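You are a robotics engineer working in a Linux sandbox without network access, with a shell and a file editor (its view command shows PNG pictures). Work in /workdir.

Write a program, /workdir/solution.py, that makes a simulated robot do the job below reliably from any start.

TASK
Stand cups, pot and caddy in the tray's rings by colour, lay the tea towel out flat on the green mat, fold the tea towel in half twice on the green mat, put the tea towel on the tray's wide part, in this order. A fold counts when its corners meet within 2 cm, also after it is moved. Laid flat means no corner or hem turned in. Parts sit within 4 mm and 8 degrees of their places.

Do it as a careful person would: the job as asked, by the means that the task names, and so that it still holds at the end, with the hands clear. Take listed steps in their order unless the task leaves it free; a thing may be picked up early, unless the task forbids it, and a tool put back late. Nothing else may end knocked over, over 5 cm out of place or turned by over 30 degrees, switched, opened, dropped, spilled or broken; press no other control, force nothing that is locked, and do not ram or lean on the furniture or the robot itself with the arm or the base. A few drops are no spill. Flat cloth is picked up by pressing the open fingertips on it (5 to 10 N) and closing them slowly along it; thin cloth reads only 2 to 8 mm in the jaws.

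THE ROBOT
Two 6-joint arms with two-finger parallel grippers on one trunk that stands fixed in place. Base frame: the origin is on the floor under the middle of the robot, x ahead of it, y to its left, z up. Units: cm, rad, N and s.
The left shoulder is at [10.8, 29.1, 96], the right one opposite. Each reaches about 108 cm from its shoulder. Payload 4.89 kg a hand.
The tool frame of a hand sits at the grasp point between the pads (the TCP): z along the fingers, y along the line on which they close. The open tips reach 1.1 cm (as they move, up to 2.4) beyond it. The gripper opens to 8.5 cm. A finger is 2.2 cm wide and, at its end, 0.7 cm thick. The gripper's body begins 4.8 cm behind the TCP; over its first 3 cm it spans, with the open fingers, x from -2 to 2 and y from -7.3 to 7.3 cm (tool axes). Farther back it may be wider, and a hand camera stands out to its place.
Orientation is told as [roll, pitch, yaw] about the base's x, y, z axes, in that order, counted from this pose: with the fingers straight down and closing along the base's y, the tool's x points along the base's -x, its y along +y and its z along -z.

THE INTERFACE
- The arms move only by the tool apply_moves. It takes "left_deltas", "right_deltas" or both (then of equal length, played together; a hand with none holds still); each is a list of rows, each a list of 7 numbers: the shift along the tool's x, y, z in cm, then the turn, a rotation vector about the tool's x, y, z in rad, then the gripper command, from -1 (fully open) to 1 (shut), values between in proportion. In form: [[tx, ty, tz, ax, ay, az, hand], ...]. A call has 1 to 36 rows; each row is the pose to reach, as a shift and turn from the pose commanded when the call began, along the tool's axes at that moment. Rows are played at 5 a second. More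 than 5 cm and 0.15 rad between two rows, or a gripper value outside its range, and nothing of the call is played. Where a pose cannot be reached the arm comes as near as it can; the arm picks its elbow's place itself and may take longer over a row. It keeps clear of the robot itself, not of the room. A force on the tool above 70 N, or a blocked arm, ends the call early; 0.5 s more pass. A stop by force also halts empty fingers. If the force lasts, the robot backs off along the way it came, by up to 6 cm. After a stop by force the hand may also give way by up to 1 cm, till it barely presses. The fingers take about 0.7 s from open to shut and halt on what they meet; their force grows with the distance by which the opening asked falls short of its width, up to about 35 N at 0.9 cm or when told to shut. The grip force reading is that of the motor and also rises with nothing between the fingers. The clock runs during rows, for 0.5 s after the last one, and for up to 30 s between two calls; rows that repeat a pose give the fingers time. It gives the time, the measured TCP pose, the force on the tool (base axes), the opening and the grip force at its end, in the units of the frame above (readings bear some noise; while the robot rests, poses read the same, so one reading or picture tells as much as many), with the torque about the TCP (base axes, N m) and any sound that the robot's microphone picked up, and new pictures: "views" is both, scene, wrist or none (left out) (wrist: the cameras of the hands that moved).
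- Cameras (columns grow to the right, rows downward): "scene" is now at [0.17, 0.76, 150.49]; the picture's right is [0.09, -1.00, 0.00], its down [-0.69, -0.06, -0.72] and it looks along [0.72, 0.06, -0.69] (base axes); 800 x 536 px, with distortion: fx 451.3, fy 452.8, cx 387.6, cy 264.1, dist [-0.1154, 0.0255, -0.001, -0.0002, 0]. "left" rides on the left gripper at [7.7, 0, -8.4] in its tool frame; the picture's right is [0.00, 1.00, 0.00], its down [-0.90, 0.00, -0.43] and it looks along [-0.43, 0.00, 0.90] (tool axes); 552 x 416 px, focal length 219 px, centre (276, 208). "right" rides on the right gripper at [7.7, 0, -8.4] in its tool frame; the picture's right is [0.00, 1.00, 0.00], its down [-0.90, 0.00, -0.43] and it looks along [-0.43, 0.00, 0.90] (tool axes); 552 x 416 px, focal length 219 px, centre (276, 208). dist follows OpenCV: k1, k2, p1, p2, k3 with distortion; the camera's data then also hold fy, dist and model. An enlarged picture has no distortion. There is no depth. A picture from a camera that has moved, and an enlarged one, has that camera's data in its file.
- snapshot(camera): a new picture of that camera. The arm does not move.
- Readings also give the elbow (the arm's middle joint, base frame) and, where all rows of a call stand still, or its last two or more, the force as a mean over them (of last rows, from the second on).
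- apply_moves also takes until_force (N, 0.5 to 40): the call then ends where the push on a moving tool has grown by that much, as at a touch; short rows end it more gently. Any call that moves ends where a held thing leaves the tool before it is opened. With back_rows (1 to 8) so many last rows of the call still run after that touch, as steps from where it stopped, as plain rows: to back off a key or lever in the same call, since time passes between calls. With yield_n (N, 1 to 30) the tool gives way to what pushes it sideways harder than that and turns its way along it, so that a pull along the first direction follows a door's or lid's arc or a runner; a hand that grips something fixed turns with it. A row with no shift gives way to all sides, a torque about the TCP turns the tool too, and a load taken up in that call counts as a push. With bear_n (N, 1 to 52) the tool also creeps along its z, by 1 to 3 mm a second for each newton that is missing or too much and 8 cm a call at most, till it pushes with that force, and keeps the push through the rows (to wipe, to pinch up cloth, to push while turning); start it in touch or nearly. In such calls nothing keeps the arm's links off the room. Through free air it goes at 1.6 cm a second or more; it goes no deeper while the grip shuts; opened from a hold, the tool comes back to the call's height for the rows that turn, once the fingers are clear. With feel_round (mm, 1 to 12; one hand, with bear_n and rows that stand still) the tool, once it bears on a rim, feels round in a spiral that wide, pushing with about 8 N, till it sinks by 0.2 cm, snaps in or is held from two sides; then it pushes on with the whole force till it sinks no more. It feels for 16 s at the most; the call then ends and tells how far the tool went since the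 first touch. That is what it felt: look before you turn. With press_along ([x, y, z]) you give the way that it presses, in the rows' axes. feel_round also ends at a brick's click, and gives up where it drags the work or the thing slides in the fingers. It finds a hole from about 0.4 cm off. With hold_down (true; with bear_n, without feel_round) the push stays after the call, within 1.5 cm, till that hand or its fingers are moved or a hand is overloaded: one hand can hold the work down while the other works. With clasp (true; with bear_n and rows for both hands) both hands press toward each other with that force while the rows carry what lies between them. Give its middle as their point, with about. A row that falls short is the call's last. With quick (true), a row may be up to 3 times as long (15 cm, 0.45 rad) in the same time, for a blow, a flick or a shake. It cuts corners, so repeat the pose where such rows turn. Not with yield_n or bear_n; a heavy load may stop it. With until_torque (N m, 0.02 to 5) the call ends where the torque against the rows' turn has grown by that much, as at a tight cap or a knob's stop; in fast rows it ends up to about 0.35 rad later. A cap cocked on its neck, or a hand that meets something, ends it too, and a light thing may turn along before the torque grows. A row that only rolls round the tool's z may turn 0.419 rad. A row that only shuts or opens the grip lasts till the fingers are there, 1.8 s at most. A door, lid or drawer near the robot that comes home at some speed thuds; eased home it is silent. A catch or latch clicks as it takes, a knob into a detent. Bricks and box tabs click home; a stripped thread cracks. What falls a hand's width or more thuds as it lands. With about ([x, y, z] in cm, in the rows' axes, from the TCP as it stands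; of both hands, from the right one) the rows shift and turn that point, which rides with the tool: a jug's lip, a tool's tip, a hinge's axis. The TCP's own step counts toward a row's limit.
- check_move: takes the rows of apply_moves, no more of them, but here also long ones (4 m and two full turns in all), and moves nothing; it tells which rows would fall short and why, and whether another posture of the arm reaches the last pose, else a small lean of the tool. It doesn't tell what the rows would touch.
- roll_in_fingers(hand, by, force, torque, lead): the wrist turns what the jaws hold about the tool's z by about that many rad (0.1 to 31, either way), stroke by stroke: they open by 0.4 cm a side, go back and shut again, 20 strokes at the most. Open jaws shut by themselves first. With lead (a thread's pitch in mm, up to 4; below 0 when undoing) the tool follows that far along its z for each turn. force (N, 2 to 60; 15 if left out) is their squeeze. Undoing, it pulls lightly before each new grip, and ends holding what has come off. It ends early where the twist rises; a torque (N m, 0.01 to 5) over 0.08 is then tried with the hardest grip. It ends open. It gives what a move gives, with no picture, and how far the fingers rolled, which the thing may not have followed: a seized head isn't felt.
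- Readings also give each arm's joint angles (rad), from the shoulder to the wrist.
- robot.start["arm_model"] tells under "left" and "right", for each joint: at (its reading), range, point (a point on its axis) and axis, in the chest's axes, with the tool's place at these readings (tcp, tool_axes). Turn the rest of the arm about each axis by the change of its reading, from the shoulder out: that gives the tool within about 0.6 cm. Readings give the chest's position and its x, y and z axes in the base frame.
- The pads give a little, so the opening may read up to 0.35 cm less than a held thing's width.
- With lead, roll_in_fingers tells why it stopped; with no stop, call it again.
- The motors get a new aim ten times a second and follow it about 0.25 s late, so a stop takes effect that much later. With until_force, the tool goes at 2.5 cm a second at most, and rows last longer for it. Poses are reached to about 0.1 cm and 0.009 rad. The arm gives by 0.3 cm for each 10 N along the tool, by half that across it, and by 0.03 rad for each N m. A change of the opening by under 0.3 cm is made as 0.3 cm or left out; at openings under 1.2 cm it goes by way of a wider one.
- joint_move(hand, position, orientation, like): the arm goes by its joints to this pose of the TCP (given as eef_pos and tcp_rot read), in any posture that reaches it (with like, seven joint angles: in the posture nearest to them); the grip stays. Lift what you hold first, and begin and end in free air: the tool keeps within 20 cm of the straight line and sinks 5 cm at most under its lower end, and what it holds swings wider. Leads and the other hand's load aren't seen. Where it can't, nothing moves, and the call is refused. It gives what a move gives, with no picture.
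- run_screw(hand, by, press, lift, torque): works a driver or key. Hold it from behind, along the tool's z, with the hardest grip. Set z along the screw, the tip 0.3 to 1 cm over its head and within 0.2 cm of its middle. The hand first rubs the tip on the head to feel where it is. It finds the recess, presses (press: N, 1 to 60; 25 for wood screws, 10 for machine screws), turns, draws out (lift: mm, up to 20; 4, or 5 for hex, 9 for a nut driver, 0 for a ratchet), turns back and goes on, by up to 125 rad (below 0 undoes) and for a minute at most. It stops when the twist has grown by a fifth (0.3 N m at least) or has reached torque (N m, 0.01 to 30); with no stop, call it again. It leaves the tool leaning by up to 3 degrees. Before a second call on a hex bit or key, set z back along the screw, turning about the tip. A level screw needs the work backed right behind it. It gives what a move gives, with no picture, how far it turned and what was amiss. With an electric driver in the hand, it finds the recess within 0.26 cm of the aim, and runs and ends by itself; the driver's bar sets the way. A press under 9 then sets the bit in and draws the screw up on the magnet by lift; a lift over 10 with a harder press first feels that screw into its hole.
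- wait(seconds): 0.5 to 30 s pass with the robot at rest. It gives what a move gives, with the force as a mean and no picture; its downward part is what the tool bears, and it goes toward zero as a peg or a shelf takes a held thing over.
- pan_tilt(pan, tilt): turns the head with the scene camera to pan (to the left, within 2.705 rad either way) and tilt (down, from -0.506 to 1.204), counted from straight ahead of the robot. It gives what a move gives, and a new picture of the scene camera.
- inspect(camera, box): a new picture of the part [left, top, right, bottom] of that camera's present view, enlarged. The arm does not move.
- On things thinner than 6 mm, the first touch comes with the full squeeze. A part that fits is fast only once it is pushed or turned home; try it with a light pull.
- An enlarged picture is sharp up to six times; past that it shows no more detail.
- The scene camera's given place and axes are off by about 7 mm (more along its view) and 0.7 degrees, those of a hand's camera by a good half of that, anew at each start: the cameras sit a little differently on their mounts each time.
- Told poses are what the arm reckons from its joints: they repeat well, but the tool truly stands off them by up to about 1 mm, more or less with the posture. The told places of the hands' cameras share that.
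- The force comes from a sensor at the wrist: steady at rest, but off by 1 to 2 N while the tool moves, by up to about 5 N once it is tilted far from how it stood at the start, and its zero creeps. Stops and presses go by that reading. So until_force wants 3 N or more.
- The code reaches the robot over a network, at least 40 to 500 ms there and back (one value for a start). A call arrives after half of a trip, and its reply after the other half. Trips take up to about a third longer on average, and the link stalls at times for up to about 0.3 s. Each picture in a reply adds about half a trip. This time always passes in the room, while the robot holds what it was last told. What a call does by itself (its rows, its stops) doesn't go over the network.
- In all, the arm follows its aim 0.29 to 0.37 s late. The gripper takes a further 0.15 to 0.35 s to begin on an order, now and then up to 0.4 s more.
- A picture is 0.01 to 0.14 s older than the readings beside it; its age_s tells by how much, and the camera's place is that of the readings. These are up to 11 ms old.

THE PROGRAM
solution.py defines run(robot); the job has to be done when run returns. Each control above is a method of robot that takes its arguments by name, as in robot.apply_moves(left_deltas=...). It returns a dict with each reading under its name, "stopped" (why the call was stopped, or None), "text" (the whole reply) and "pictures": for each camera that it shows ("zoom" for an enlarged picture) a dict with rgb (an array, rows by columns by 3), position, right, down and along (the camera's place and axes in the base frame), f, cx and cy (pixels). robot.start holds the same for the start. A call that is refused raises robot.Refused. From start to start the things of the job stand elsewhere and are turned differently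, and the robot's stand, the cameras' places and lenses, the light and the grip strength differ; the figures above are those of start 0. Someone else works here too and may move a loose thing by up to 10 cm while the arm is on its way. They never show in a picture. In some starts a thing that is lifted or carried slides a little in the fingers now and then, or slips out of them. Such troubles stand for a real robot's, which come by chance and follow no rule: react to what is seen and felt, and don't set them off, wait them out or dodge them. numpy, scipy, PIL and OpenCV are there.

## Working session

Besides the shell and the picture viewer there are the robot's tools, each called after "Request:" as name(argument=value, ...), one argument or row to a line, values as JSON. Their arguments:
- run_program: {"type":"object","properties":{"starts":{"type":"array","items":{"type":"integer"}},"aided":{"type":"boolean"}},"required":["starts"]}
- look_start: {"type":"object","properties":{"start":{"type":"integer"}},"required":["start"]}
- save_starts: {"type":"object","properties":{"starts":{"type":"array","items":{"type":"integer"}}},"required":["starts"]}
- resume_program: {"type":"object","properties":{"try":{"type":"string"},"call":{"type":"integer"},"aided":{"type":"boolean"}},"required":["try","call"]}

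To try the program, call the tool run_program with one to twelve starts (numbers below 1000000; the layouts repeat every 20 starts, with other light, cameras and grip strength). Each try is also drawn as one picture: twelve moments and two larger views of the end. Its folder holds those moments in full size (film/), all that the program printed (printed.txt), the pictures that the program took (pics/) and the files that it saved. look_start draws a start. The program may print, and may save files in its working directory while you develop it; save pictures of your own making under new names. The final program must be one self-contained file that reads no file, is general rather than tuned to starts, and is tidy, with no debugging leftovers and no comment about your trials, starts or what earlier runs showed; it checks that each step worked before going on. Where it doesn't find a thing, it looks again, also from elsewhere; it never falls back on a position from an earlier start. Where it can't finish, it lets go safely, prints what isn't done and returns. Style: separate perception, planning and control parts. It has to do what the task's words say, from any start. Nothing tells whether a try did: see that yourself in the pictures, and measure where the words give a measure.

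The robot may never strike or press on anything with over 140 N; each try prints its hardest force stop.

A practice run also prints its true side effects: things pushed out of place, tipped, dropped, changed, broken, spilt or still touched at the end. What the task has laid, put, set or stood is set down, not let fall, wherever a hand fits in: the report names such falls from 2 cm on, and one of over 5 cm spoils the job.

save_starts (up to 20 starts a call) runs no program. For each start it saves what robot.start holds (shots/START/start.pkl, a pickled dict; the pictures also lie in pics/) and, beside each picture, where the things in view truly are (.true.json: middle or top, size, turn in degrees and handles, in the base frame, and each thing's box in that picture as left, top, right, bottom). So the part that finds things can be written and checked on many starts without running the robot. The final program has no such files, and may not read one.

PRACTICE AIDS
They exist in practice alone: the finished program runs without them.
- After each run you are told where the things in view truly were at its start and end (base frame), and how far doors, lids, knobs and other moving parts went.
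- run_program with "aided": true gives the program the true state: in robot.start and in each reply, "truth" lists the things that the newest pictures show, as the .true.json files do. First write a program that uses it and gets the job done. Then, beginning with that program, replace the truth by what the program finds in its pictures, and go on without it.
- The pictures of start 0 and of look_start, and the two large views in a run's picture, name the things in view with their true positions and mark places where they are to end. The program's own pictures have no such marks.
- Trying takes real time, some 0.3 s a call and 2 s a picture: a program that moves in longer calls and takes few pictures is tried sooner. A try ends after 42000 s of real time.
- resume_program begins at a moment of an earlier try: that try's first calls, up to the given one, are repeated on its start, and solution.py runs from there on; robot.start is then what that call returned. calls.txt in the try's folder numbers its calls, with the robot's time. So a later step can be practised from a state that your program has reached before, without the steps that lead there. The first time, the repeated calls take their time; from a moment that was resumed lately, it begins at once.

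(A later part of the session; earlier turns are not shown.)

```bash
cd /workdir; ls -la . src exp tmp runs
```

```text
.:
total 52
drwxr-xr-x  9 agent agent  4096 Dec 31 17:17 .
drwxr-xr-x 22 root  root   4096 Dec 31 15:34 ..
drwxr-xr-x  2 agent agent  4096 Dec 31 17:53 exp
drwxr-xr-x  2 agent agent  4096 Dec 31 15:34 pics
drwxr-xr-x 24 agent agent  4096 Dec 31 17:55 runs
drwxr-xr-x 22 agent agent  4096 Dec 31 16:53 shots
-rw-r--r--  1 agent agent 11575 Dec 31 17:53 solution.py
drwxr-xr-x  2 agent agent  4096 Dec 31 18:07 src
drwxr-xr-x  3 agent agent  4096 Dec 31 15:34 start0
drwxr-xr-x  2 agent agent  4096 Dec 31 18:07 tmp

exp:
total 40
drwxr-xr-x 2 agent agent 4096 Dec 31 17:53 .
drwxr-xr-x 9 agent agent 4096 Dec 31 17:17 ..
-rw-r--r-- 1 agent agent 3130 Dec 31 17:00 base.py
-rw-r--r-- 1 agent agent 3922 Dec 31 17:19 cl.py
-rw-r--r-- 1 agent agent 1140 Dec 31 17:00 e1.py
-rw-r--r-- 1 agent agent 1663 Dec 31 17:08 e2.py
-rw-r--r-- 1 agent agent 2167 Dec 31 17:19 e3.py
-rw-r--r-- 1 agent agent 1475 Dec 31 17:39 e4.py
-rw-r--r-- 1 agent agent 2426 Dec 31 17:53 e5.py
-rw-r--r-- 1 agent agent 2097 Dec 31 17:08 kin.py

runs:
total 96
drwxr-xr-x 24 agent agent 4096 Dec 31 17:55 .
drwxr-xr-x  9 agent agent 4096 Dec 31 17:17 ..
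drwxr-xr-x  4 agent agent 4096 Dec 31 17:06 002_start0
drwxr-xr-x  4 agent agent 4096 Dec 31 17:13 003_start0
drwxr-xr-x  4 agent agent 4096 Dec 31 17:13 003_start1
drwxr-xr-x  4 agent agent 4096 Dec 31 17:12 003_start2
drwxr-xr-x  4 agent agent 4096 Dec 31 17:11 003_start3
drwxr-xr-x  4 agent agent 4096 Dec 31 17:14 003_start4
drwxr-xr-x  4 agent agent 4096 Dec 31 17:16 003_start5
drwxr-xr-x  4 agent agent 4096 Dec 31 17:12 003_start6
drwxr-xr-x  4 agent agent 4096 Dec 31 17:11 003_start7
drwxr-xr-x  4 agent agent 4096 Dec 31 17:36 004_start0
drwxr-xr-x  4 agent agent 4096 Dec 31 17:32 004_start1
drwxr-xr-x  4 agent agent 4096 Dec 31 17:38 004_start2
drwxr-xr-x  4 agent agent 4096 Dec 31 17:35 004_start5
drwxr-xr-x  4 agent agent 4096 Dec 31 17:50 005_start0
drwxr-xr-x  4 agent agent 4096 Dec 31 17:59 006_start0
drwxr-xr-x  4 agent agent 4096 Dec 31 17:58 006_start12
drwxr-xr-x  4 agent agent 4096 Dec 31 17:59 006_start14
drwxr-xr-x  4 agent agent 4096 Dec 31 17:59 006_start16
drwxr-xr-x  4 agent agent 4096 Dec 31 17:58 006_start3
drwxr-xr-x  4 agent agent 4096 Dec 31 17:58 006_start5
drwxr-xr-x  4 agent agent 4096 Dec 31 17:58 006_start7
drwxr-xr-x  4 agent agent 4096 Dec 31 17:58 006_start9

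src:
total 52
drwxr-xr-x 2 agent agent  4096 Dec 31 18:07 .
drwxr-xr-x 9 agent agent  4096 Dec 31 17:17 ..
-rw-r--r-- 1 agent agent   491 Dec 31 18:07 00_head.py
-rw-r--r-- 1 agent agent  4061 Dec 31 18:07 10_geometry.py
-rw-r--r-- 1 agent agent  6076 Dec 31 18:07 20_camera.py
-rw-r--r-- 1 agent agent  6144 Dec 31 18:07 22_mat.py
-rw-r--r-- 1 agent agent  6013 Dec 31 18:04 24_outlines.py
-rw-r--r-- 1 agent agent 10336 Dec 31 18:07 26_things.py

tmp:
total 12528
drwxr-xr-x 2 agent agent    4096 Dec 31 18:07 .
drwxr-xr-x 9 agent agent    4096 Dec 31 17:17 ..
-rw-r--r-- 1 agent agent    6005 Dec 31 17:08 k.py
-rw-r--r-- 1 agent agent     838 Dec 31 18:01 load.py
-rw-r--r-- 1 agent agent 1226910 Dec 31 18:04 m.png
-rw-r--r-- 1 agent agent 2840490 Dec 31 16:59 m0.png
-rw-r--r-- 1 agent agent 2888541 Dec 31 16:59 m1.png
-rw-r--r-- 1 agent agent 3008293 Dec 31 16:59 m2.png
-rw-r--r-- 1 agent agent 2798513 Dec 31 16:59 m3.png
-rw-r--r-- 1 agent agent     754 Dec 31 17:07 mont.py
-rw-r--r-- 1 agent agent    4470 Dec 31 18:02 mounts.pkl
-rw-r--r-- 1 agent agent    1151 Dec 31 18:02 t1.py
-rw-r--r-- 1 agent agent    1174 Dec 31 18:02 t2.py
-rw-r--r-- 1 agent agent    1237 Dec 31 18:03 t3.py
-rw-r--r-- 1 agent agent    3969 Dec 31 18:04 t4.py
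-rw-r--r-- 1 agent agent    1301 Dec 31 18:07 t5.py
```

```bash
cd /workdir; for f in src/00_head.py src/10_geometry.py src/20_camera.py src/22_mat.py; do echo "#### $f"; cat $f; done
```

```text
#### src/00_head.py
"""Sets a tea tray: cups, pot and caddy go into their rings, then the tea towel is spread on
the green mat, folded in half twice and laid on the tray's wide part.

Parts: geometry, perception, planning, control, and the job's steps. Units are cm, rad and N,
in the robot's base frame.
"""
import functools
import itertools
import math
from dataclasses import dataclass, replace

import cv2
import numpy as np
from scipy import ndimage, optimize
from scipy.spatial.transform import Rotation

#### src/10_geometry.py

# ======================================================================================
# Geometry
# ======================================================================================

UP = np.array([0.0, 0.0, 1.0])
TOOL_DOWN = np.diag([-1.0, 1.0, -1.0])


def unit(vector):
    vector = np.asarray(vector, float)
    return vector / max(np.linalg.norm(vector), 1e-9)


def distance(a, b):
    return float(np.linalg.norm(np.asarray(a, float) - np.asarray(b, float)))


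def heading(angle):
    return np.array([math.cos(angle), math.sin(angle)])


def angle_of(vector):
    return math.atan2(vector[1], vector[0])


def left_of(vector):
    return np.array([-vector[1], vector[0]])


def wrap(angle):
    return (angle + math.pi) % (2 * math.pi) - math.pi


def at_height(xy, z):
    """Points of the plane (any leading shape) as 3D points at height z."""
    xy = np.asarray(xy, float)[..., :2]
    return np.concatenate([xy, np.broadcast_to(z, xy.shape[:-1])[..., None]], axis=-1)


def turn(rotation_vector):
    return Rotation.from_rotvec(rotation_vector).as_matrix()


@dataclass
class Pose:
    """A hand's pose: fingers down, turned by yaw, then leaned the way `lean` points and by
    as many rad as it is long. The jaws close across the yaw's heading; the camera sits behind."""
    position: np.ndarray
    yaw: float = 0.0
    lean: np.ndarray = (0.0, 0.0)

    def __post_init__(self):
        self.position, self.lean = np.array(self.position, float), np.array(self.lean, float)
        self.axes = turn(at_height(-left_of(self.lean), 0.0)) @ turn(self.yaw * UP) @ TOOL_DOWN

    @classmethod
    def placing(cls, tool_point, place, yaw, lean):
        """The pose that puts a point given in tool axes at a place."""
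        return cls(place - cls(np.zeros(3), yaw, lean).axes @ tool_point, yaw, lean)

    @classmethod
    def from_readings(cls, position, roll_pitch_yaw, yaw_near):
        axes = Rotation.from_euler("xyz", roll_pitch_yaw).as_matrix() @ TOOL_DOWN
        lean = unit(axes[:2, 2]) * math.acos(min(1.0, -axes[2, 2]))
        upright = turn(at_height(left_of(lean), 0.0)) @ axes
        return cls(position, yaw_near + wrap(angle_of(-upright[:, 0]) - yaw_near), lean)

    def place_of(self, tool_points):
        return self.position + np.asarray(tool_points, float) @ self.axes.T

    def shifted(self, shift):
        return Pose(self.position + shift, self.yaw, self.lean)

    def toward(self, other, share):
        return Pose(self.position + share * (other.position - self.position),
                    self.yaw + share * (other.yaw - self.yaw),
                    self.lean + share * (other.lean - self.lean))

    def turn_to(self, other):
        """An upper bound on the angle turned on the way to another pose."""
        return abs(other.yaw - self.yaw) + distance(other.lean, self.lean)


@dataclass
class Rectangle:
    centre: np.ndarray
    along: np.ndarray
    length: float
    width: float

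    @classmethod
    def around(cls, points):
        """The smallest rectangle round the points; `along` follows its longer side."""
        centre, (first, second), degrees = cv2.minAreaRect(np.float32(points))
        along = heading(math.radians(degrees))
        if first < second:
            first, second, along = second, first, left_of(along)
        return cls(np.array(centre), along, first, second)

    def point(self, along, across):
        """The point at these shares (-1 to 1) of the half length and half width."""
        return (self.centre + along * self.length / 2 * self.along
                + across * self.width / 2 * left_of(self.along))

    def corners(self):
        return np.array([self.point(a, b) for a, b in ((-1, -1), (1, -1), (1, 1), (-1, 1))])

    def margin(self, points):
        """How far inside the outline each point lies; negative outside."""
        offset = np.asarray(points, float)[..., :2] - self.centre
        return np.minimum(self.length / 2 - np.abs(offset @ self.along),
                          self.width / 2 - np.abs(offset @ left_of(self.along)))

#### src/20_camera.py

# ======================================================================================
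# Perception: cameras
# ======================================================================================

FULLY_OPEN = 8.5


class View:
    """One picture with its camera's pose and lens; for a hand camera, the jaws' opening too."""

    def __init__(self, picture, mount=np.zeros(6), white=np.ones(3), opening=None):
        told_axes = np.array([picture["right"], picture["down"], picture["along"]], float).T
        self.axes = told_axes @ turn(mount[3:])
        self.position = np.array(picture["position"], float) + told_axes @ mount[:3]
        self.focal = np.array([picture["f"], picture.get("fy", picture["f"])], float)
        self.centre = np.array([picture["cx"], picture["cy"]], float) - 0.5
        self.distortion = np.array(picture.get("dist", np.zeros(5)), float)
        self.raw, self.white, self.opening = picture["rgb"], white, opening

    def rgb(self):
        """The picture without the camera's colour cast."""
        return np.float32(self.raw / self.white)

    def project(self, points):
        """Pixels of the points, and whether each is in the picture and clear of the hand."""
        local = (np.asarray(points, float) - self.position) @ self.axes
        flat = local[..., :2] / np.maximum(local[..., 2:], 1e-3)
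        x, y = flat[..., 0], flat[..., 1]
        seen = (local[..., 2] > 0) & (x * x + y * y < 2.5)
        if self.opening is not None:
            seen &= ~self.behind_hand(x, y)
        if self.distortion.any():
            k1, k2, p1, p2, k3 = self.distortion
            r2 = np.minimum(x * x + y * y, 2.5)
            radial = 1 + r2 * (k1 + r2 * (k2 + r2 * k3))
            flat = np.stack([x * radial + 2 * p1 * x * y + p2 * (r2 + 2 * x * x),
                             y * radial + p1 * (r2 + 2 * y * y) + 2 * p2 * x * y], axis=-1)
        pixels = flat * self.focal + self.centre
        seen &= ((pixels >= 0) & (pixels <= np.array(self.raw.shape[1::-1]) - 1)).all(axis=-1)
        return pixels, seen

    def behind_hand(self, x, y):
        """Whether the hand that carries this camera hides these directions of view."""
        gap = 0.087 * self.opening / 2 - 0.05
        outer = gap + 0.2 + 1.2 * np.maximum(y - 0.12, 0) + 2.0 * np.maximum(y - 0.3, 0)
        return (y > 0.68) | ((y > 0.12) & (np.abs(x) > gap) & (np.abs(x) < outer))

    def rays(self, pixels):
        """Unit directions of view through pixels of an undistorted picture."""
        flat = (np.asarray(pixels, float) - self.centre) / self.focal
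        rays = at_height(flat, 1.0) @ self.axes.T
        return rays / np.linalg.norm(rays, axis=-1, keepdims=True)

    def sample(self, image, points):
        """Values of an image of this view at the points, and which of them are seen."""
        pixels, seen = self.project(points)
        listed = np.float32(pixels).reshape(-1, 2)
        padded = np.resize(listed, (-(-len(listed) // 1024), 1024, 2))
        values = cv2.remap(image, padded, None, cv2.INTER_LINEAR)
        values = values.reshape(-1, *image.shape[2:])[:len(listed)]
        return values.reshape(seen.shape + image.shape[2:]), seen


class TopView:
    """A rectangular piece of a level plane as if seen from straight above."""

    def __init__(self, view, low, high, z, cell):
        self.low, self.cell = np.asarray(low, float), cell
        shape = np.ceil((np.asarray(high) - self.low) / cell).astype(int)
        self.grid = self.place(np.moveaxis(np.indices(shape), 0, -1))
        self.rgb, self.seen = view.sample(view.rgb, at_height(self.grid, z))

    def place(self, index):
        return self.low + np.asarray(index) * self.cell

    def lookup(self, image, points):
        """Values of an image on this grid at the nearest cells; zero beyond its border."""
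        index = np.rint((np.asarray(points)[..., :2] - self.low) / self.cell).astype(int)
        inside = ((index >= 0) & (index < image.shape[:2])).all(axis=-1)
        index = index * inside[..., None]
        return image[index[..., 0], index[..., 1]] * inside


def chroma(rgb):
    """Log ratios green to red and blue to green: colour apart from brightness."""
    logs = np.log(np.maximum(rgb, 0) + 6.0)
    return logs[..., 1] - logs[..., 0], logs[..., 2] - logs[..., 1]


def is_green(rgb):
    over_red, blue_over = chroma(rgb)
    return (over_red > 0.1) & (blue_over < 0.02)


def is_blue(rgb):
    over_red, blue_over = chroma(rgb)
    return (blue_over > 0.2) & (over_red > 0.1)


def is_red(rgb):
    over_red, blue_over = chroma(rgb)
    return (over_red < -0.55) & (blue_over > -0.45)


def is_white(rgb):
    over_red, blue_over = chroma(rgb)
    return (np.abs(over_red + 0.03) < 0.13) & (np.abs(blue_over + 0.02) < 0.15)


def is_wood(rgb):
    over_red, blue_over = chroma(rgb)
    return (np.abs(over_red + 0.25) < 0.2) & (np.abs(blue_over + 0.5) < 0.25)


def white_of(colours):
    """A camera's colour cast, from colours of which the brighter ones are truly white."""
    colours = np.float32(colours).reshape(-1, 3)
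    unclipped = colours[colours.max(axis=1) < 245]
    colours = unclipped if len(unclipped) > 20 else colours
    bright = colours[colours.min(axis=1) >= np.percentile(colours.min(axis=1), 85)]
    return np.median(bright / np.maximum(bright.mean(axis=1, keepdims=True), 1), axis=0)


def disc(radius):
    size = 2 * int(round(radius)) + 1
    return cv2.getStructuringElement(cv2.MORPH_ELLIPSE, (size, size))


def opened(mask, radius):
    return cv2.morphologyEx(np.uint8(mask), cv2.MORPH_OPEN, disc(radius)) > 0


def closed(mask, radius):
    return cv2.morphologyEx(np.uint8(mask), cv2.MORPH_CLOSE, disc(radius)) > 0


def heaviest_patch(mask, weight=None):
    """The connected part of a mask with the most cells, or with the most weight."""
    labels, count = ndimage.label(mask)
    if count == 0:
        return mask
    sums = np.bincount(labels.ravel(), (mask if weight is None else weight & mask).ravel())
    return (labels == np.argmax(sums)) & mask

#### src/22_mat.py

# ======================================================================================
# Perception: the mat, which also serves to calibrate the hand cameras
# ======================================================================================

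WORKSPACE = (np.array([30.0, -75.0]), np.array([125.0, 75.0]))


def guess_table_height(first, second):
    """The height at which two views agree best about where the green mat lies."""
    def agreement(z):
        tops = [TopView(view, *WORKSPACE, z, 1.0) for view in (first, second)]
        both = tops[0].seen & tops[1].seen
        a, b = (is_green(top.rgb) & both for top in tops)
        return (a & b).sum() / ((a | b).sum() + 100)

    heights = np.arange(55.0, 92.0, 0.5)
    scores = [agreement(z) for z in heights]
    return float(heights[np.argmax(scores)]) if max(scores) > 0.5 else None


def find_mat(view, z):
    """The mat's outline, or None. `along` is the side that runs to the robot's left."""
    top = TopView(view, *WORKSPACE, z, 0.4)
    patch = heaviest_patch(opened(closed(is_green(top.rgb) & top.seen, 1), 10))
    if patch.sum() * top.cell ** 2 < 1200:
        return None
    rough = Rectangle.around(top.grid[opened(patch, 25) if opened(patch, 25).any() else patch])
    along = max((rough.along, left_of(rough.along)), key=lambda axis: abs(axis[1]))
    axes = np.array([along, left_of(along)]) * np.sign(along[1])
    local = top.grid[patch] @ axes.T
    ends = []
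    for axis in (0, 1):
        lanes = np.rint(local[:, 1 - axis]).astype(int)
        labels, names = lanes - lanes.min() + 1, np.unique(lanes - lanes.min() + 1)
        ends.append([np.median(extreme(local[:, axis], labels, names))
                     for extreme in (ndimage.minimum, ndimage.maximum)])
    ends = np.array(ends)
    return Rectangle(ends.mean(axis=1) @ axes, axes[0], *(ends[:, 1] - ends[:, 0] + top.cell))


def mat_border(mat, step=0.7):
    """Points along the mat's four sides, with their outward normals and side numbers."""
    points, normals, sides = [], [], []
    corners = mat.corners()
    for side, (start, end) in enumerate(zip(corners, np.roll(corners, -1, axis=0))):
        shares = np.arange(2.0, distance(start, end) - 2.0, step) / distance(start, end)
        points += list(start + shares[:, None] * (end - start))
        normals += [-left_of(unit(end - start))] * len(shares)
        sides += [side] * len(shares)
    return np.array(points), np.array(normals), np.array(sides)


def table_white(views, mat, z):
    """A camera's colour cast, from the white table top round the mat."""
    points, normals, _ = mat_border(mat)
    beside = at_height([points + offset * normals for offset in (1.5, 2.0, 2.5)], z)
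    samples = [view.sample(view.raw, beside) for view in views]
    colours = np.float32(np.concatenate([values[seen] for values, seen in samples]))
    colours = colours[(colours.max(axis=1) < 245) & (colours.min(axis=1) > 70)]
    if len(colours) < 30:
        return white_of(views[0].raw)
    return np.median(colours / colours.mean(axis=1, keepdims=True), axis=0)


def mat_edge_pixels(view, mat, z, reach):
    """Pixels where a view shows the step from mat to table, with their side numbers."""
    points, normals, sides = mat_border(mat)
    offsets = np.arange(-reach - 0.6, reach + 0.6, 0.05)
    lines = points[:, None] + offsets[:, None] * normals[:, None]
    colours, seen = view.sample(view.rgb, at_height(lines, z))
    rise = ndimage.gaussian_filter1d(colours[..., 0], 2.0, axis=1, order=1)
    peak = np.argmax(rise[:, 12:-12], axis=1) + 12
    rows = np.arange(len(points))
    inner, outer = colours[rows, peak - 12], colours[rows, peak + 12]
    good = (seen.all(axis=1) & is_green(inner) & ~is_green(outer)
            & (outer[:, 0] > 1.4 * inner[:, 0]))
    near_peak = np.abs(np.arange(len(offsets)) - peak[:, None]) <= 8
    weights = np.maximum(rise - 0.3 * rise[rows, peak, None], 0) * near_peak + 1e-9
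    found = points + normals * (weights @ offsets / weights.sum(axis=1))[:, None]
    return view.project(at_height(found[good], z))[0], sides[good]


def calibrate_mounts(shots, whites, mat, z):
    """How the cameras truly sit, from their pictures of the mat's edges.

    shots lists (camera, picture). Returns each camera's shift and turn, the mat's refined
    outline, and the worst camera's typical misfit in pixels.
    """
    cameras = sorted(whites)
    spread = np.array([2.0, 2.0, 0.03, 2.0, 2.0] + ([0.5] * 3 + [0.008] * 3) * len(cameras))

    def unpack(change):
        outline = Rectangle(mat.centre + change[:2], heading(angle_of(mat.along) + change[2]),
                            mat.length + change[3], mat.width + change[4])
        return dict(zip(cameras, change[5:].reshape(-1, 6))), outline

    def misfits(change, edges):
        mounts, outline = unpack(change)
        corners = at_height(outline.corners(), z)
        result = []
        for (camera, picture), (pixels, sides) in zip(shots, edges):
            view = View(picture, mounts[camera])
            planes = np.cross(corners - view.position, np.roll(corners, -1, 0) - view.position)
            planes /= np.linalg.norm(planes, axis=1, keepdims=True)
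            result.append(view.focal[0] * (view.rays(pixels) * planes[sides]).sum(axis=1))
        return result

    change = np.zeros(len(spread))
    for reach, scale in ((4.0, 2.0), (1.5, 0.7), (0.5, 0.3)):
        mounts, outline = unpack(change)
        edges = [mat_edge_pixels(View(picture, mounts[camera], whites[camera],
                                      None if camera == "scene" else FULLY_OPEN), outline, z, reach)
                 for camera, picture in shots]
        change = optimize.least_squares(
            lambda c: np.concatenate(misfits(c, edges) + [0.3 * c / spread]), change,
            loss="soft_l1", f_scale=scale, x_scale=spread).x
    rests = [np.concatenate([rest for (name, _), rest in zip(shots, misfits(change, edges))
                             if name == camera]) for camera in cameras]
    worst = max(np.median(np.abs(rest)) if len(rest) > 80 else math.inf for rest in rests)
    return *unpack(change), worst
```

```bash
cd /workdir; for f in src/24_outlines.py src/26_things.py; do echo "#### $f"; cat $f; done
```

```text
#### src/24_outlines.py

# ======================================================================================
# Perception: matching the outlines of known shapes to a picture's edges
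# ======================================================================================

class Edges:
    """The colour edges of a view, blurred to about `grain` cm at the distance of `near`."""

    def __init__(self, view, near, grain):
        self.view = view
        self.pixels_per_cm = view.focal[0] / distance(view.position, near)
        blur = max(0.8, grain * self.pixels_per_cm)
        smooth = cv2.GaussianBlur(np.log(view.rgb + 25.0), (0, 0), max(0.8, blur / 2))
        dx, dy = (cv2.Sobel(smooth, cv2.CV_32F, *order) for order in ((1, 0), (0, 1)))
        tensor = np.dstack([(dx * dx + dy * dy).sum(axis=2), (dx * dx - dy * dy).sum(axis=2),
                            2 * (dx * dy).sum(axis=2)])
        self.tensor = cv2.GaussianBlur(tensor, (0, 0), blur / 2)
        noise = 1.5 * np.median(self.tensor[..., 0]) + 1e-4
        self.direction = np.float32(self.tensor[..., 1:] / (self.tensor[..., :1] + noise))

    def normals(self, points, tangents):
        step = self.view.project(points + 0.05 * tangents)[0] - self.view.project(points)[0]
        step /= np.maximum(np.linalg.norm(step, axis=-1, keepdims=True), 1e-9)
        return np.stack([-step[..., 1], step[..., 0]], axis=-1)

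    @staticmethod
    def doubled(normals):
        x, y = normals[..., 0], normals[..., 1]
        return np.stack([x * x - y * y, 2 * x * y], axis=-1)

    def agreement(self, points, tangents, shifts):
        """For each shift of an outline: summed edge agreement, and how many points are seen."""
        wanted = self.doubled(self.normals(points, tangents))
        found, seen = self.view.sample(self.direction, points + shifts[:, None])
        return ((found * wanted).sum(axis=-1) * seen).sum(axis=-1), seen.sum(axis=-1)

    def nearest(self, points, tangents, reach):
        """The strongest edge within reach across each outline point: pixel, normal, weight."""
        pixels, seen = self.view.project(points)
        normals = self.normals(points, tangents)
        offsets = np.linspace(-1, 1, 25) * max(reach * self.pixels_per_cm, 1.5)
        lines = np.float32(pixels[:, None] + offsets[:, None] * normals[:, None])
        wanted = self.doubled(normals)[:, None]
        across = (cv2.remap(self.tensor, lines, None, cv2.INTER_CUBIC)[..., 1:] * wanted).sum(-1)
        aligned = (cv2.remap(self.direction, lines, None, cv2.INTER_LINEAR) * wanted).sum(-1)
        peaks = (across >= np.roll(across, 1, axis=1)) & (across >= np.roll(across, -1, axis=1))
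        peaks[:, [0, -1]] = False
        merit = peaks * np.maximum(across, 0) ** 0.25 * (1.2 - (offsets / offsets[-1]) ** 2)
        rows, best = np.arange(len(points)), np.argmax(merit, axis=1)
        weights = np.maximum(aligned[rows, best], 0) * peaks[rows, best] * seen
        return lines[rows, best], normals, weights


def best_agreement(edge_maps, outline_in, shifts):
    """Mean agreement (-1 to 1) of an outline over several views, for each shift."""
    total, count = np.zeros(len(shifts)), np.zeros(len(shifts))
    for edges in edge_maps:
        points, tangents = outline_in(edges.view)
        if len(points):
            agreement, seen = edges.agreement(points, tangents, shifts)
            total += agreement / len(points)
            count += seen / len(points)
    return total / np.maximum(count, 0.6 * len(edge_maps))


def fit_outline(edge_maps, outline_in, moved, pose, reaches):
    """Refines a pose. outline_in(view, pose) gives the outline's points and tangents there,
    and moved(points, pose, change) the same points after a small change of the pose."""
    pose = np.array(pose, float)
    for reach in reaches:
        matches = []
        for edges in edge_maps:
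            points, tangents = outline_in(edges.view, pose)
            if len(points):
                matches.append((edges, points, *edges.nearest(points, tangents, reach)))

        def misfits(change):
            parts = [weights / edges.pixels_per_cm * (normals * (
                edges.view.project(moved(points, pose, change))[0] - pixels)).sum(axis=1)
                for edges, points, pixels, normals, weights in matches]
            return np.concatenate(parts + [0.02 * change])

        pose = pose + optimize.least_squares(misfits, np.zeros(len(pose)), loss="cauchy",
                                             f_scale=reach / 4).x
    return pose


def circle(centre, radius, count):
    """Points and tangents of a level circle."""
    angles = np.arange(count) * 2 * math.pi / count
    outward = at_height(np.stack([np.cos(angles), np.sin(angles)], axis=1), 0.0)
    return centre + radius * outward, np.cross(UP, outward)


def silhouette(view, foot, profile, count):
    """Points and tangents along the outer outline of a convex, upright, round body."""
    cloud = np.concatenate([circle(foot + z * UP, radius, 48)[0] for z, radius in profile])
    local = (cloud - view.position) @ view.axes
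    if local[:, 2].min() < 1:
        return np.zeros((0, 3)), np.zeros((0, 3))
    flat = np.float32(1000 * local[:, :2] / local[:, 2:])
    order = cv2.convexHull(flat, returnPoints=False)[:, 0]
    order = np.append(order, order[0])
    travelled = np.r_[0, np.cumsum(np.linalg.norm(np.diff(flat[order], axis=0), axis=1))]
    stations = (np.arange(count) + 0.5) * travelled[-1] / count
    piece = np.searchsorted(travelled, stations) - 1
    share = (stations - travelled[piece]) / np.diff(travelled)[piece]
    steps = np.diff(cloud[order], axis=0)[piece]
    return (cloud[order[piece]] + share[:, None] * steps,
            steps / np.linalg.norm(steps, axis=1, keepdims=True))


def joined(outlines):
    return tuple(np.concatenate(part) for part in zip(*outlines))


def square_of_shifts(reach, step):
    line = np.arange(-reach, reach + step / 2, step)
    return at_height(np.array(list(itertools.product(line, line))), 0.0)

#### src/26_things.py

# ======================================================================================
# Perception: cups, pot, caddy and tray
# ======================================================================================

@dataclass(frozen=True)
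class Kind:
    """A round thing: its body's profile and the level circles seen on it, as (height, radius)."""
    name: str
    count: int
    has_colour: object
    profile: tuple
    circles: tuple
    height: float

    @property
    def radius(self):
        return max(radius for _, radius in self.profile)

    def outline(self, view, foot):
        return joined([silhouette(view, foot, self.profile, 40)]
                      + [circle(foot + z * UP, radius, round(8 * radius) + 4)
                         for z, radius in self.circles])


CUP = Kind("cup", 2, is_green, ((0, 2.05), (0.6, 2.22), (2, 2.65), (3.5, 2.76), (5.13, 2.8)),
           ((5.13, 2.8), (5.13, 2.48)), 5.2)
POT = Kind("pot", 1, is_white, ((0, 2.33), (0.8, 2.55), (1.7, 2.68), (2.6, 2.72), (4.24, 2.62)),
           ((4.24, 2.62), (5.45, 0.61)), 5.7)
CADDY = Kind("caddy", 1, is_red, ((0, 2.33), (4.9, 2.45), (5.68, 2.45)), ((5.68, 2.45),), 5.7)
KINDS = (CUP, POT, CADDY)


@dataclass(eq=False)
class Thing:
    kind: Kind
    foot: np.ndarray
    score: float = 0.0


@dataclass
class Tray:
    """The tray; `yaw` points from its rings to its wide part."""
    centre: np.ndarray
    yaw: float
    table_z: float

    HALF, WALL, HEIGHT, FLOOR = 14.2, 0.6, 1.95, 0.6
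    RING_ROW, RING_PITCH, RING_HEIGHT, RING_RADII = 10.16, 6.8, 1.32, (2.51, 2.96)
    DIVIDER = (6.17, 6.67)

    @property
    def floor_z(self):
        return self.table_z + self.FLOOR

    @property
    def footprint(self):
        return Rectangle(self.centre, heading(self.yaw), 2 * self.HALF, 2 * self.HALF)

    @property
    def wide_part(self):
        inner, divider = self.HALF - self.WALL, self.DIVIDER[0]
        return Rectangle(self.centre + (inner - divider) / 2 * heading(self.yaw),
                         left_of(heading(self.yaw)), 2 * inner, inner + divider)

    def seat(self, ring):
        """The middle of a ring's floor."""
        ahead = heading(self.yaw)
        return at_height(self.centre - self.RING_ROW * ahead
                         + (ring - 1.5) * self.RING_PITCH * left_of(ahead), self.floor_z)

    def ground_at(self, xy):
        return self.floor_z if self.footprint.margin(xy) > 0 else self.table_z

    def outline(self, fine=True):
        """The top edges of rings and walls, or only their middle lines."""
        def edges_of(pair):
            return pair if fine else [np.mean(pair)]

        ahead = at_height(heading(self.yaw), 0.0)
        aside = np.cross(UP, ahead)
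        top = at_height(self.centre, self.table_z + self.HEIGHT)
        parts = [circle(self.seat(ring) + (self.RING_HEIGHT - self.FLOOR) * UP, radius, 24)
                 for ring in range(4) for radius in edges_of(self.RING_RADII)]
        walls = [(sign * offset * out, run) for out, run in ((ahead, aside), (aside, ahead))
                 for sign in (-1, 1) for offset in edges_of((self.HALF - self.WALL, self.HALF))]
        walls += [(-offset * ahead, aside) for offset in edges_of(self.DIVIDER)]
        stations = np.linspace(-12, 12, 14)[:, None]
        parts += [(top + middle + stations * run, np.tile(run, (14, 1))) for middle, run in walls]
        return joined(parts)


def hidden_by(view, points, things):
    """Which points lie behind any of the things, as a camera sees them."""
    hidden = np.zeros(len(points), bool)
    for thing in things:
        for z in np.arange(0.0, thing.kind.height + 0.6, 1.0) + thing.foot[2]:
            share = (z - points[:, 2]) / (view.position[2] - points[:, 2])
            crossing = points[:, :2] + share[:, None] * (view.position[:2] - points[:, :2])
            near = np.linalg.norm(crossing - thing.foot[:2], axis=1) < thing.kind.radius + 0.3
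            hidden |= near & (share > 0)
    return hidden


def refine_tray(views, tray, things=(), reach=0.8):
    """The tray's exact pose near a guess, and how well it fits (0 to 1)."""
    def posed(pose):
        return Tray(pose[:2], pose[2] / 10, tray.table_z)

    def outline_in(view, pose):
        points, tangents = posed(pose).outline()
        shown = ~hidden_by(view, points, things) & view.project(points)[1]
        return points[shown], tangents[shown]

    def moved(points, pose, change):
        pivot = at_height(pose[:2], 0.0)
        return (points - pivot) @ turn(change[2] / 10 * UP).T + pivot + at_height(change, 0.0)

    def best_near(edge_maps, pose, span, step):
        shifts, options = square_of_shifts(span, step), []
        for twist in np.arange(-span, span + step / 2, step):
            scores = best_agreement(edge_maps, lambda view: outline_in(view, pose + twist * UP),
                                    shifts)
            options.append((scores.max(), pose + shifts[np.argmax(scores)] + twist * UP))
        return max(options, key=lambda option: option[0])

    edge_maps = [Edges(view, at_height(tray.centre, tray.table_z), 0.05) for view in views]
    pose = best_near(edge_maps, np.r_[tray.centre, 10 * tray.yaw], reach, 0.1)[1]
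    pose = fit_outline(edge_maps, outline_in, moved, pose, (0.18, 0.12))
    return posed(pose), best_near(edge_maps, pose, 0.0, 1.0)[0]


def find_tray(views, low, high, z):
    """The tray within a region, or None."""
    tops = [TopView(view, low, high, z + 1.2, 0.5) for view in views]
    wood = np.mean([np.float32(is_wood(top.rgb) & top.seen) for top in tops], axis=0)
    inside, around = disc(27), disc(42) - np.pad(disc(36), 6)
    density = (cv2.filter2D(wood, -1, inside / inside.sum(), borderType=cv2.BORDER_CONSTANT)
               - cv2.filter2D(wood, -1, around / around.sum(), borderType=cv2.BORDER_CONSTANT) / 2)
    centre = tops[0].place(np.unravel_index(np.argmax(density), density.shape))
    edge_maps = [Edges(view, at_height(centre, z), 0.4) for view in views]
    shifts, options = square_of_shifts(4.0, 0.5), []
    for yaw in np.radians(np.arange(0, 360, 3)):
        outline = Tray(centre, yaw, z).outline(fine=False)
        scores = best_agreement(edge_maps, lambda view: outline, shifts)
        options.append((scores.max(), Tray(centre + shifts[np.argmax(scores), :2], yaw, z)))
    tray, fit = refine_tray(views, max(options, key=lambda option: option[0])[1])
    return tray if fit > 0.35 else None


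def ring_kinds(views, tray):
    """The kind of thing whose colour each ring's floor has; None if they don't make the set."""
    votes = np.zeros((4, len(KINDS)))
    for view, ring in itertools.product(views, range(4)):
        colours, seen = view.sample(view.rgb, tray.seat(ring) + square_of_shifts(1.0, 0.5))
        votes[ring] += [(kind.has_colour(colours) & seen).sum() for kind in KINDS]
    kinds = [KINDS[index] for index in np.argmax(votes, axis=1)]
    return kinds if all(kinds.count(kind) == kind.count for kind in KINDS) else None


def colour_share(views, kind, feet):
    """How much of the flank has the kind's colour, if such a thing stood at each foot."""
    matching, shown = np.zeros(len(feet)), np.zeros(len(feet))
    for view in views:
        facing = at_height(view.position - feet, 0.0)
        facing /= np.linalg.norm(facing, axis=1, keepdims=True)
        aside = np.cross(UP, facing)
        spots = np.array([feet + 1.6 * facing + step * aside + z * UP
                          for step in (-1.2, 0.0, 1.2) for z in (2.0, 3.3)])
        colours, seen = view.sample(view.rgb, spots)
        matching += (kind.has_colour(colours) & seen).sum(axis=0)
        shown += seen.sum(axis=0)
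    return matching / np.maximum(shown, 6)


def refine_thing(views, thing, reach, free_height=False):
    """A thing's exact place near a guess, with how well it fits (0 to 1)."""
    kind = thing.kind
    edge_maps = [Edges(view, thing.foot, 0.06) for view in views]
    level = square_of_shifts(reach, 0.1)
    heights = np.arange(-1.5, 0.8, 0.15) if free_height else [0.0]
    options = []
    for foot in (thing.foot + height * UP for height in heights):
        scores = best_agreement(edge_maps, lambda view: kind.outline(view, foot), level)
        options.append((scores.max(), foot + level[np.argmax(scores)]))
    free = np.array([1.0, 1.0, float(free_height)])
    foot = fit_outline(edge_maps, kind.outline, lambda points, _, change: points + free * change,
                       max(options, key=lambda option: option[0])[1], (0.2, 0.12))
    score = best_agreement(edge_maps, lambda view: kind.outline(view, foot), np.zeros((1, 3)))
    return Thing(kind, foot, float(score[0]))


def search_kind(views, kind, low, high, tray):
    """Places in a region where a thing of this kind seems to stand, the likeliest first."""
    block = 4.8
    edge_maps = [Edges(view, at_height((low + high) / 2, tray.table_z), 0.22) for view in views]
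    shifts, candidates = square_of_shifts(block / 2, 0.3), []
    for xy in itertools.product(*(np.arange(a + block / 2, b, block) for a, b in zip(low, high))):
        middle = at_height(xy, tray.ground_at(xy))
        likely = shifts[colour_share(views, kind, middle + shifts) > 0.45]
        if len(likely):
            scores = best_agreement(edge_maps, lambda view: kind.outline(view, middle), likely)
            candidates.append(Thing(kind, middle + likely[np.argmax(scores)], scores.max()))
    found = []
    for rough in apart(candidates)[:kind.count + 3]:
        foot = at_height(rough.foot, tray.ground_at(rough.foot))
        found.append(refine_thing(views, Thing(kind, foot), 0.5))
    return [thing for thing in apart(found) if thing.score > 0.3]


def apart(things):
    """The things by falling score, without those that overlap a better one."""
    kept = []
    for thing in sorted(things, key=lambda thing: -thing.score):
        if all(distance(thing.foot[:2], other.foot[:2]) > 4.5 for other in kept):
            kept.append(thing)
    return kept


def find_things(views, low, high, tray):
    """The cups, pot and caddy that stand in a region; some may be missing."""
    found = apart(thing for kind in KINDS for thing in search_kind(views, kind, low, high, tray))
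    return [thing for kind in KINDS
            for thing in [other for other in found if other.kind is kind][:kind.count]]
```

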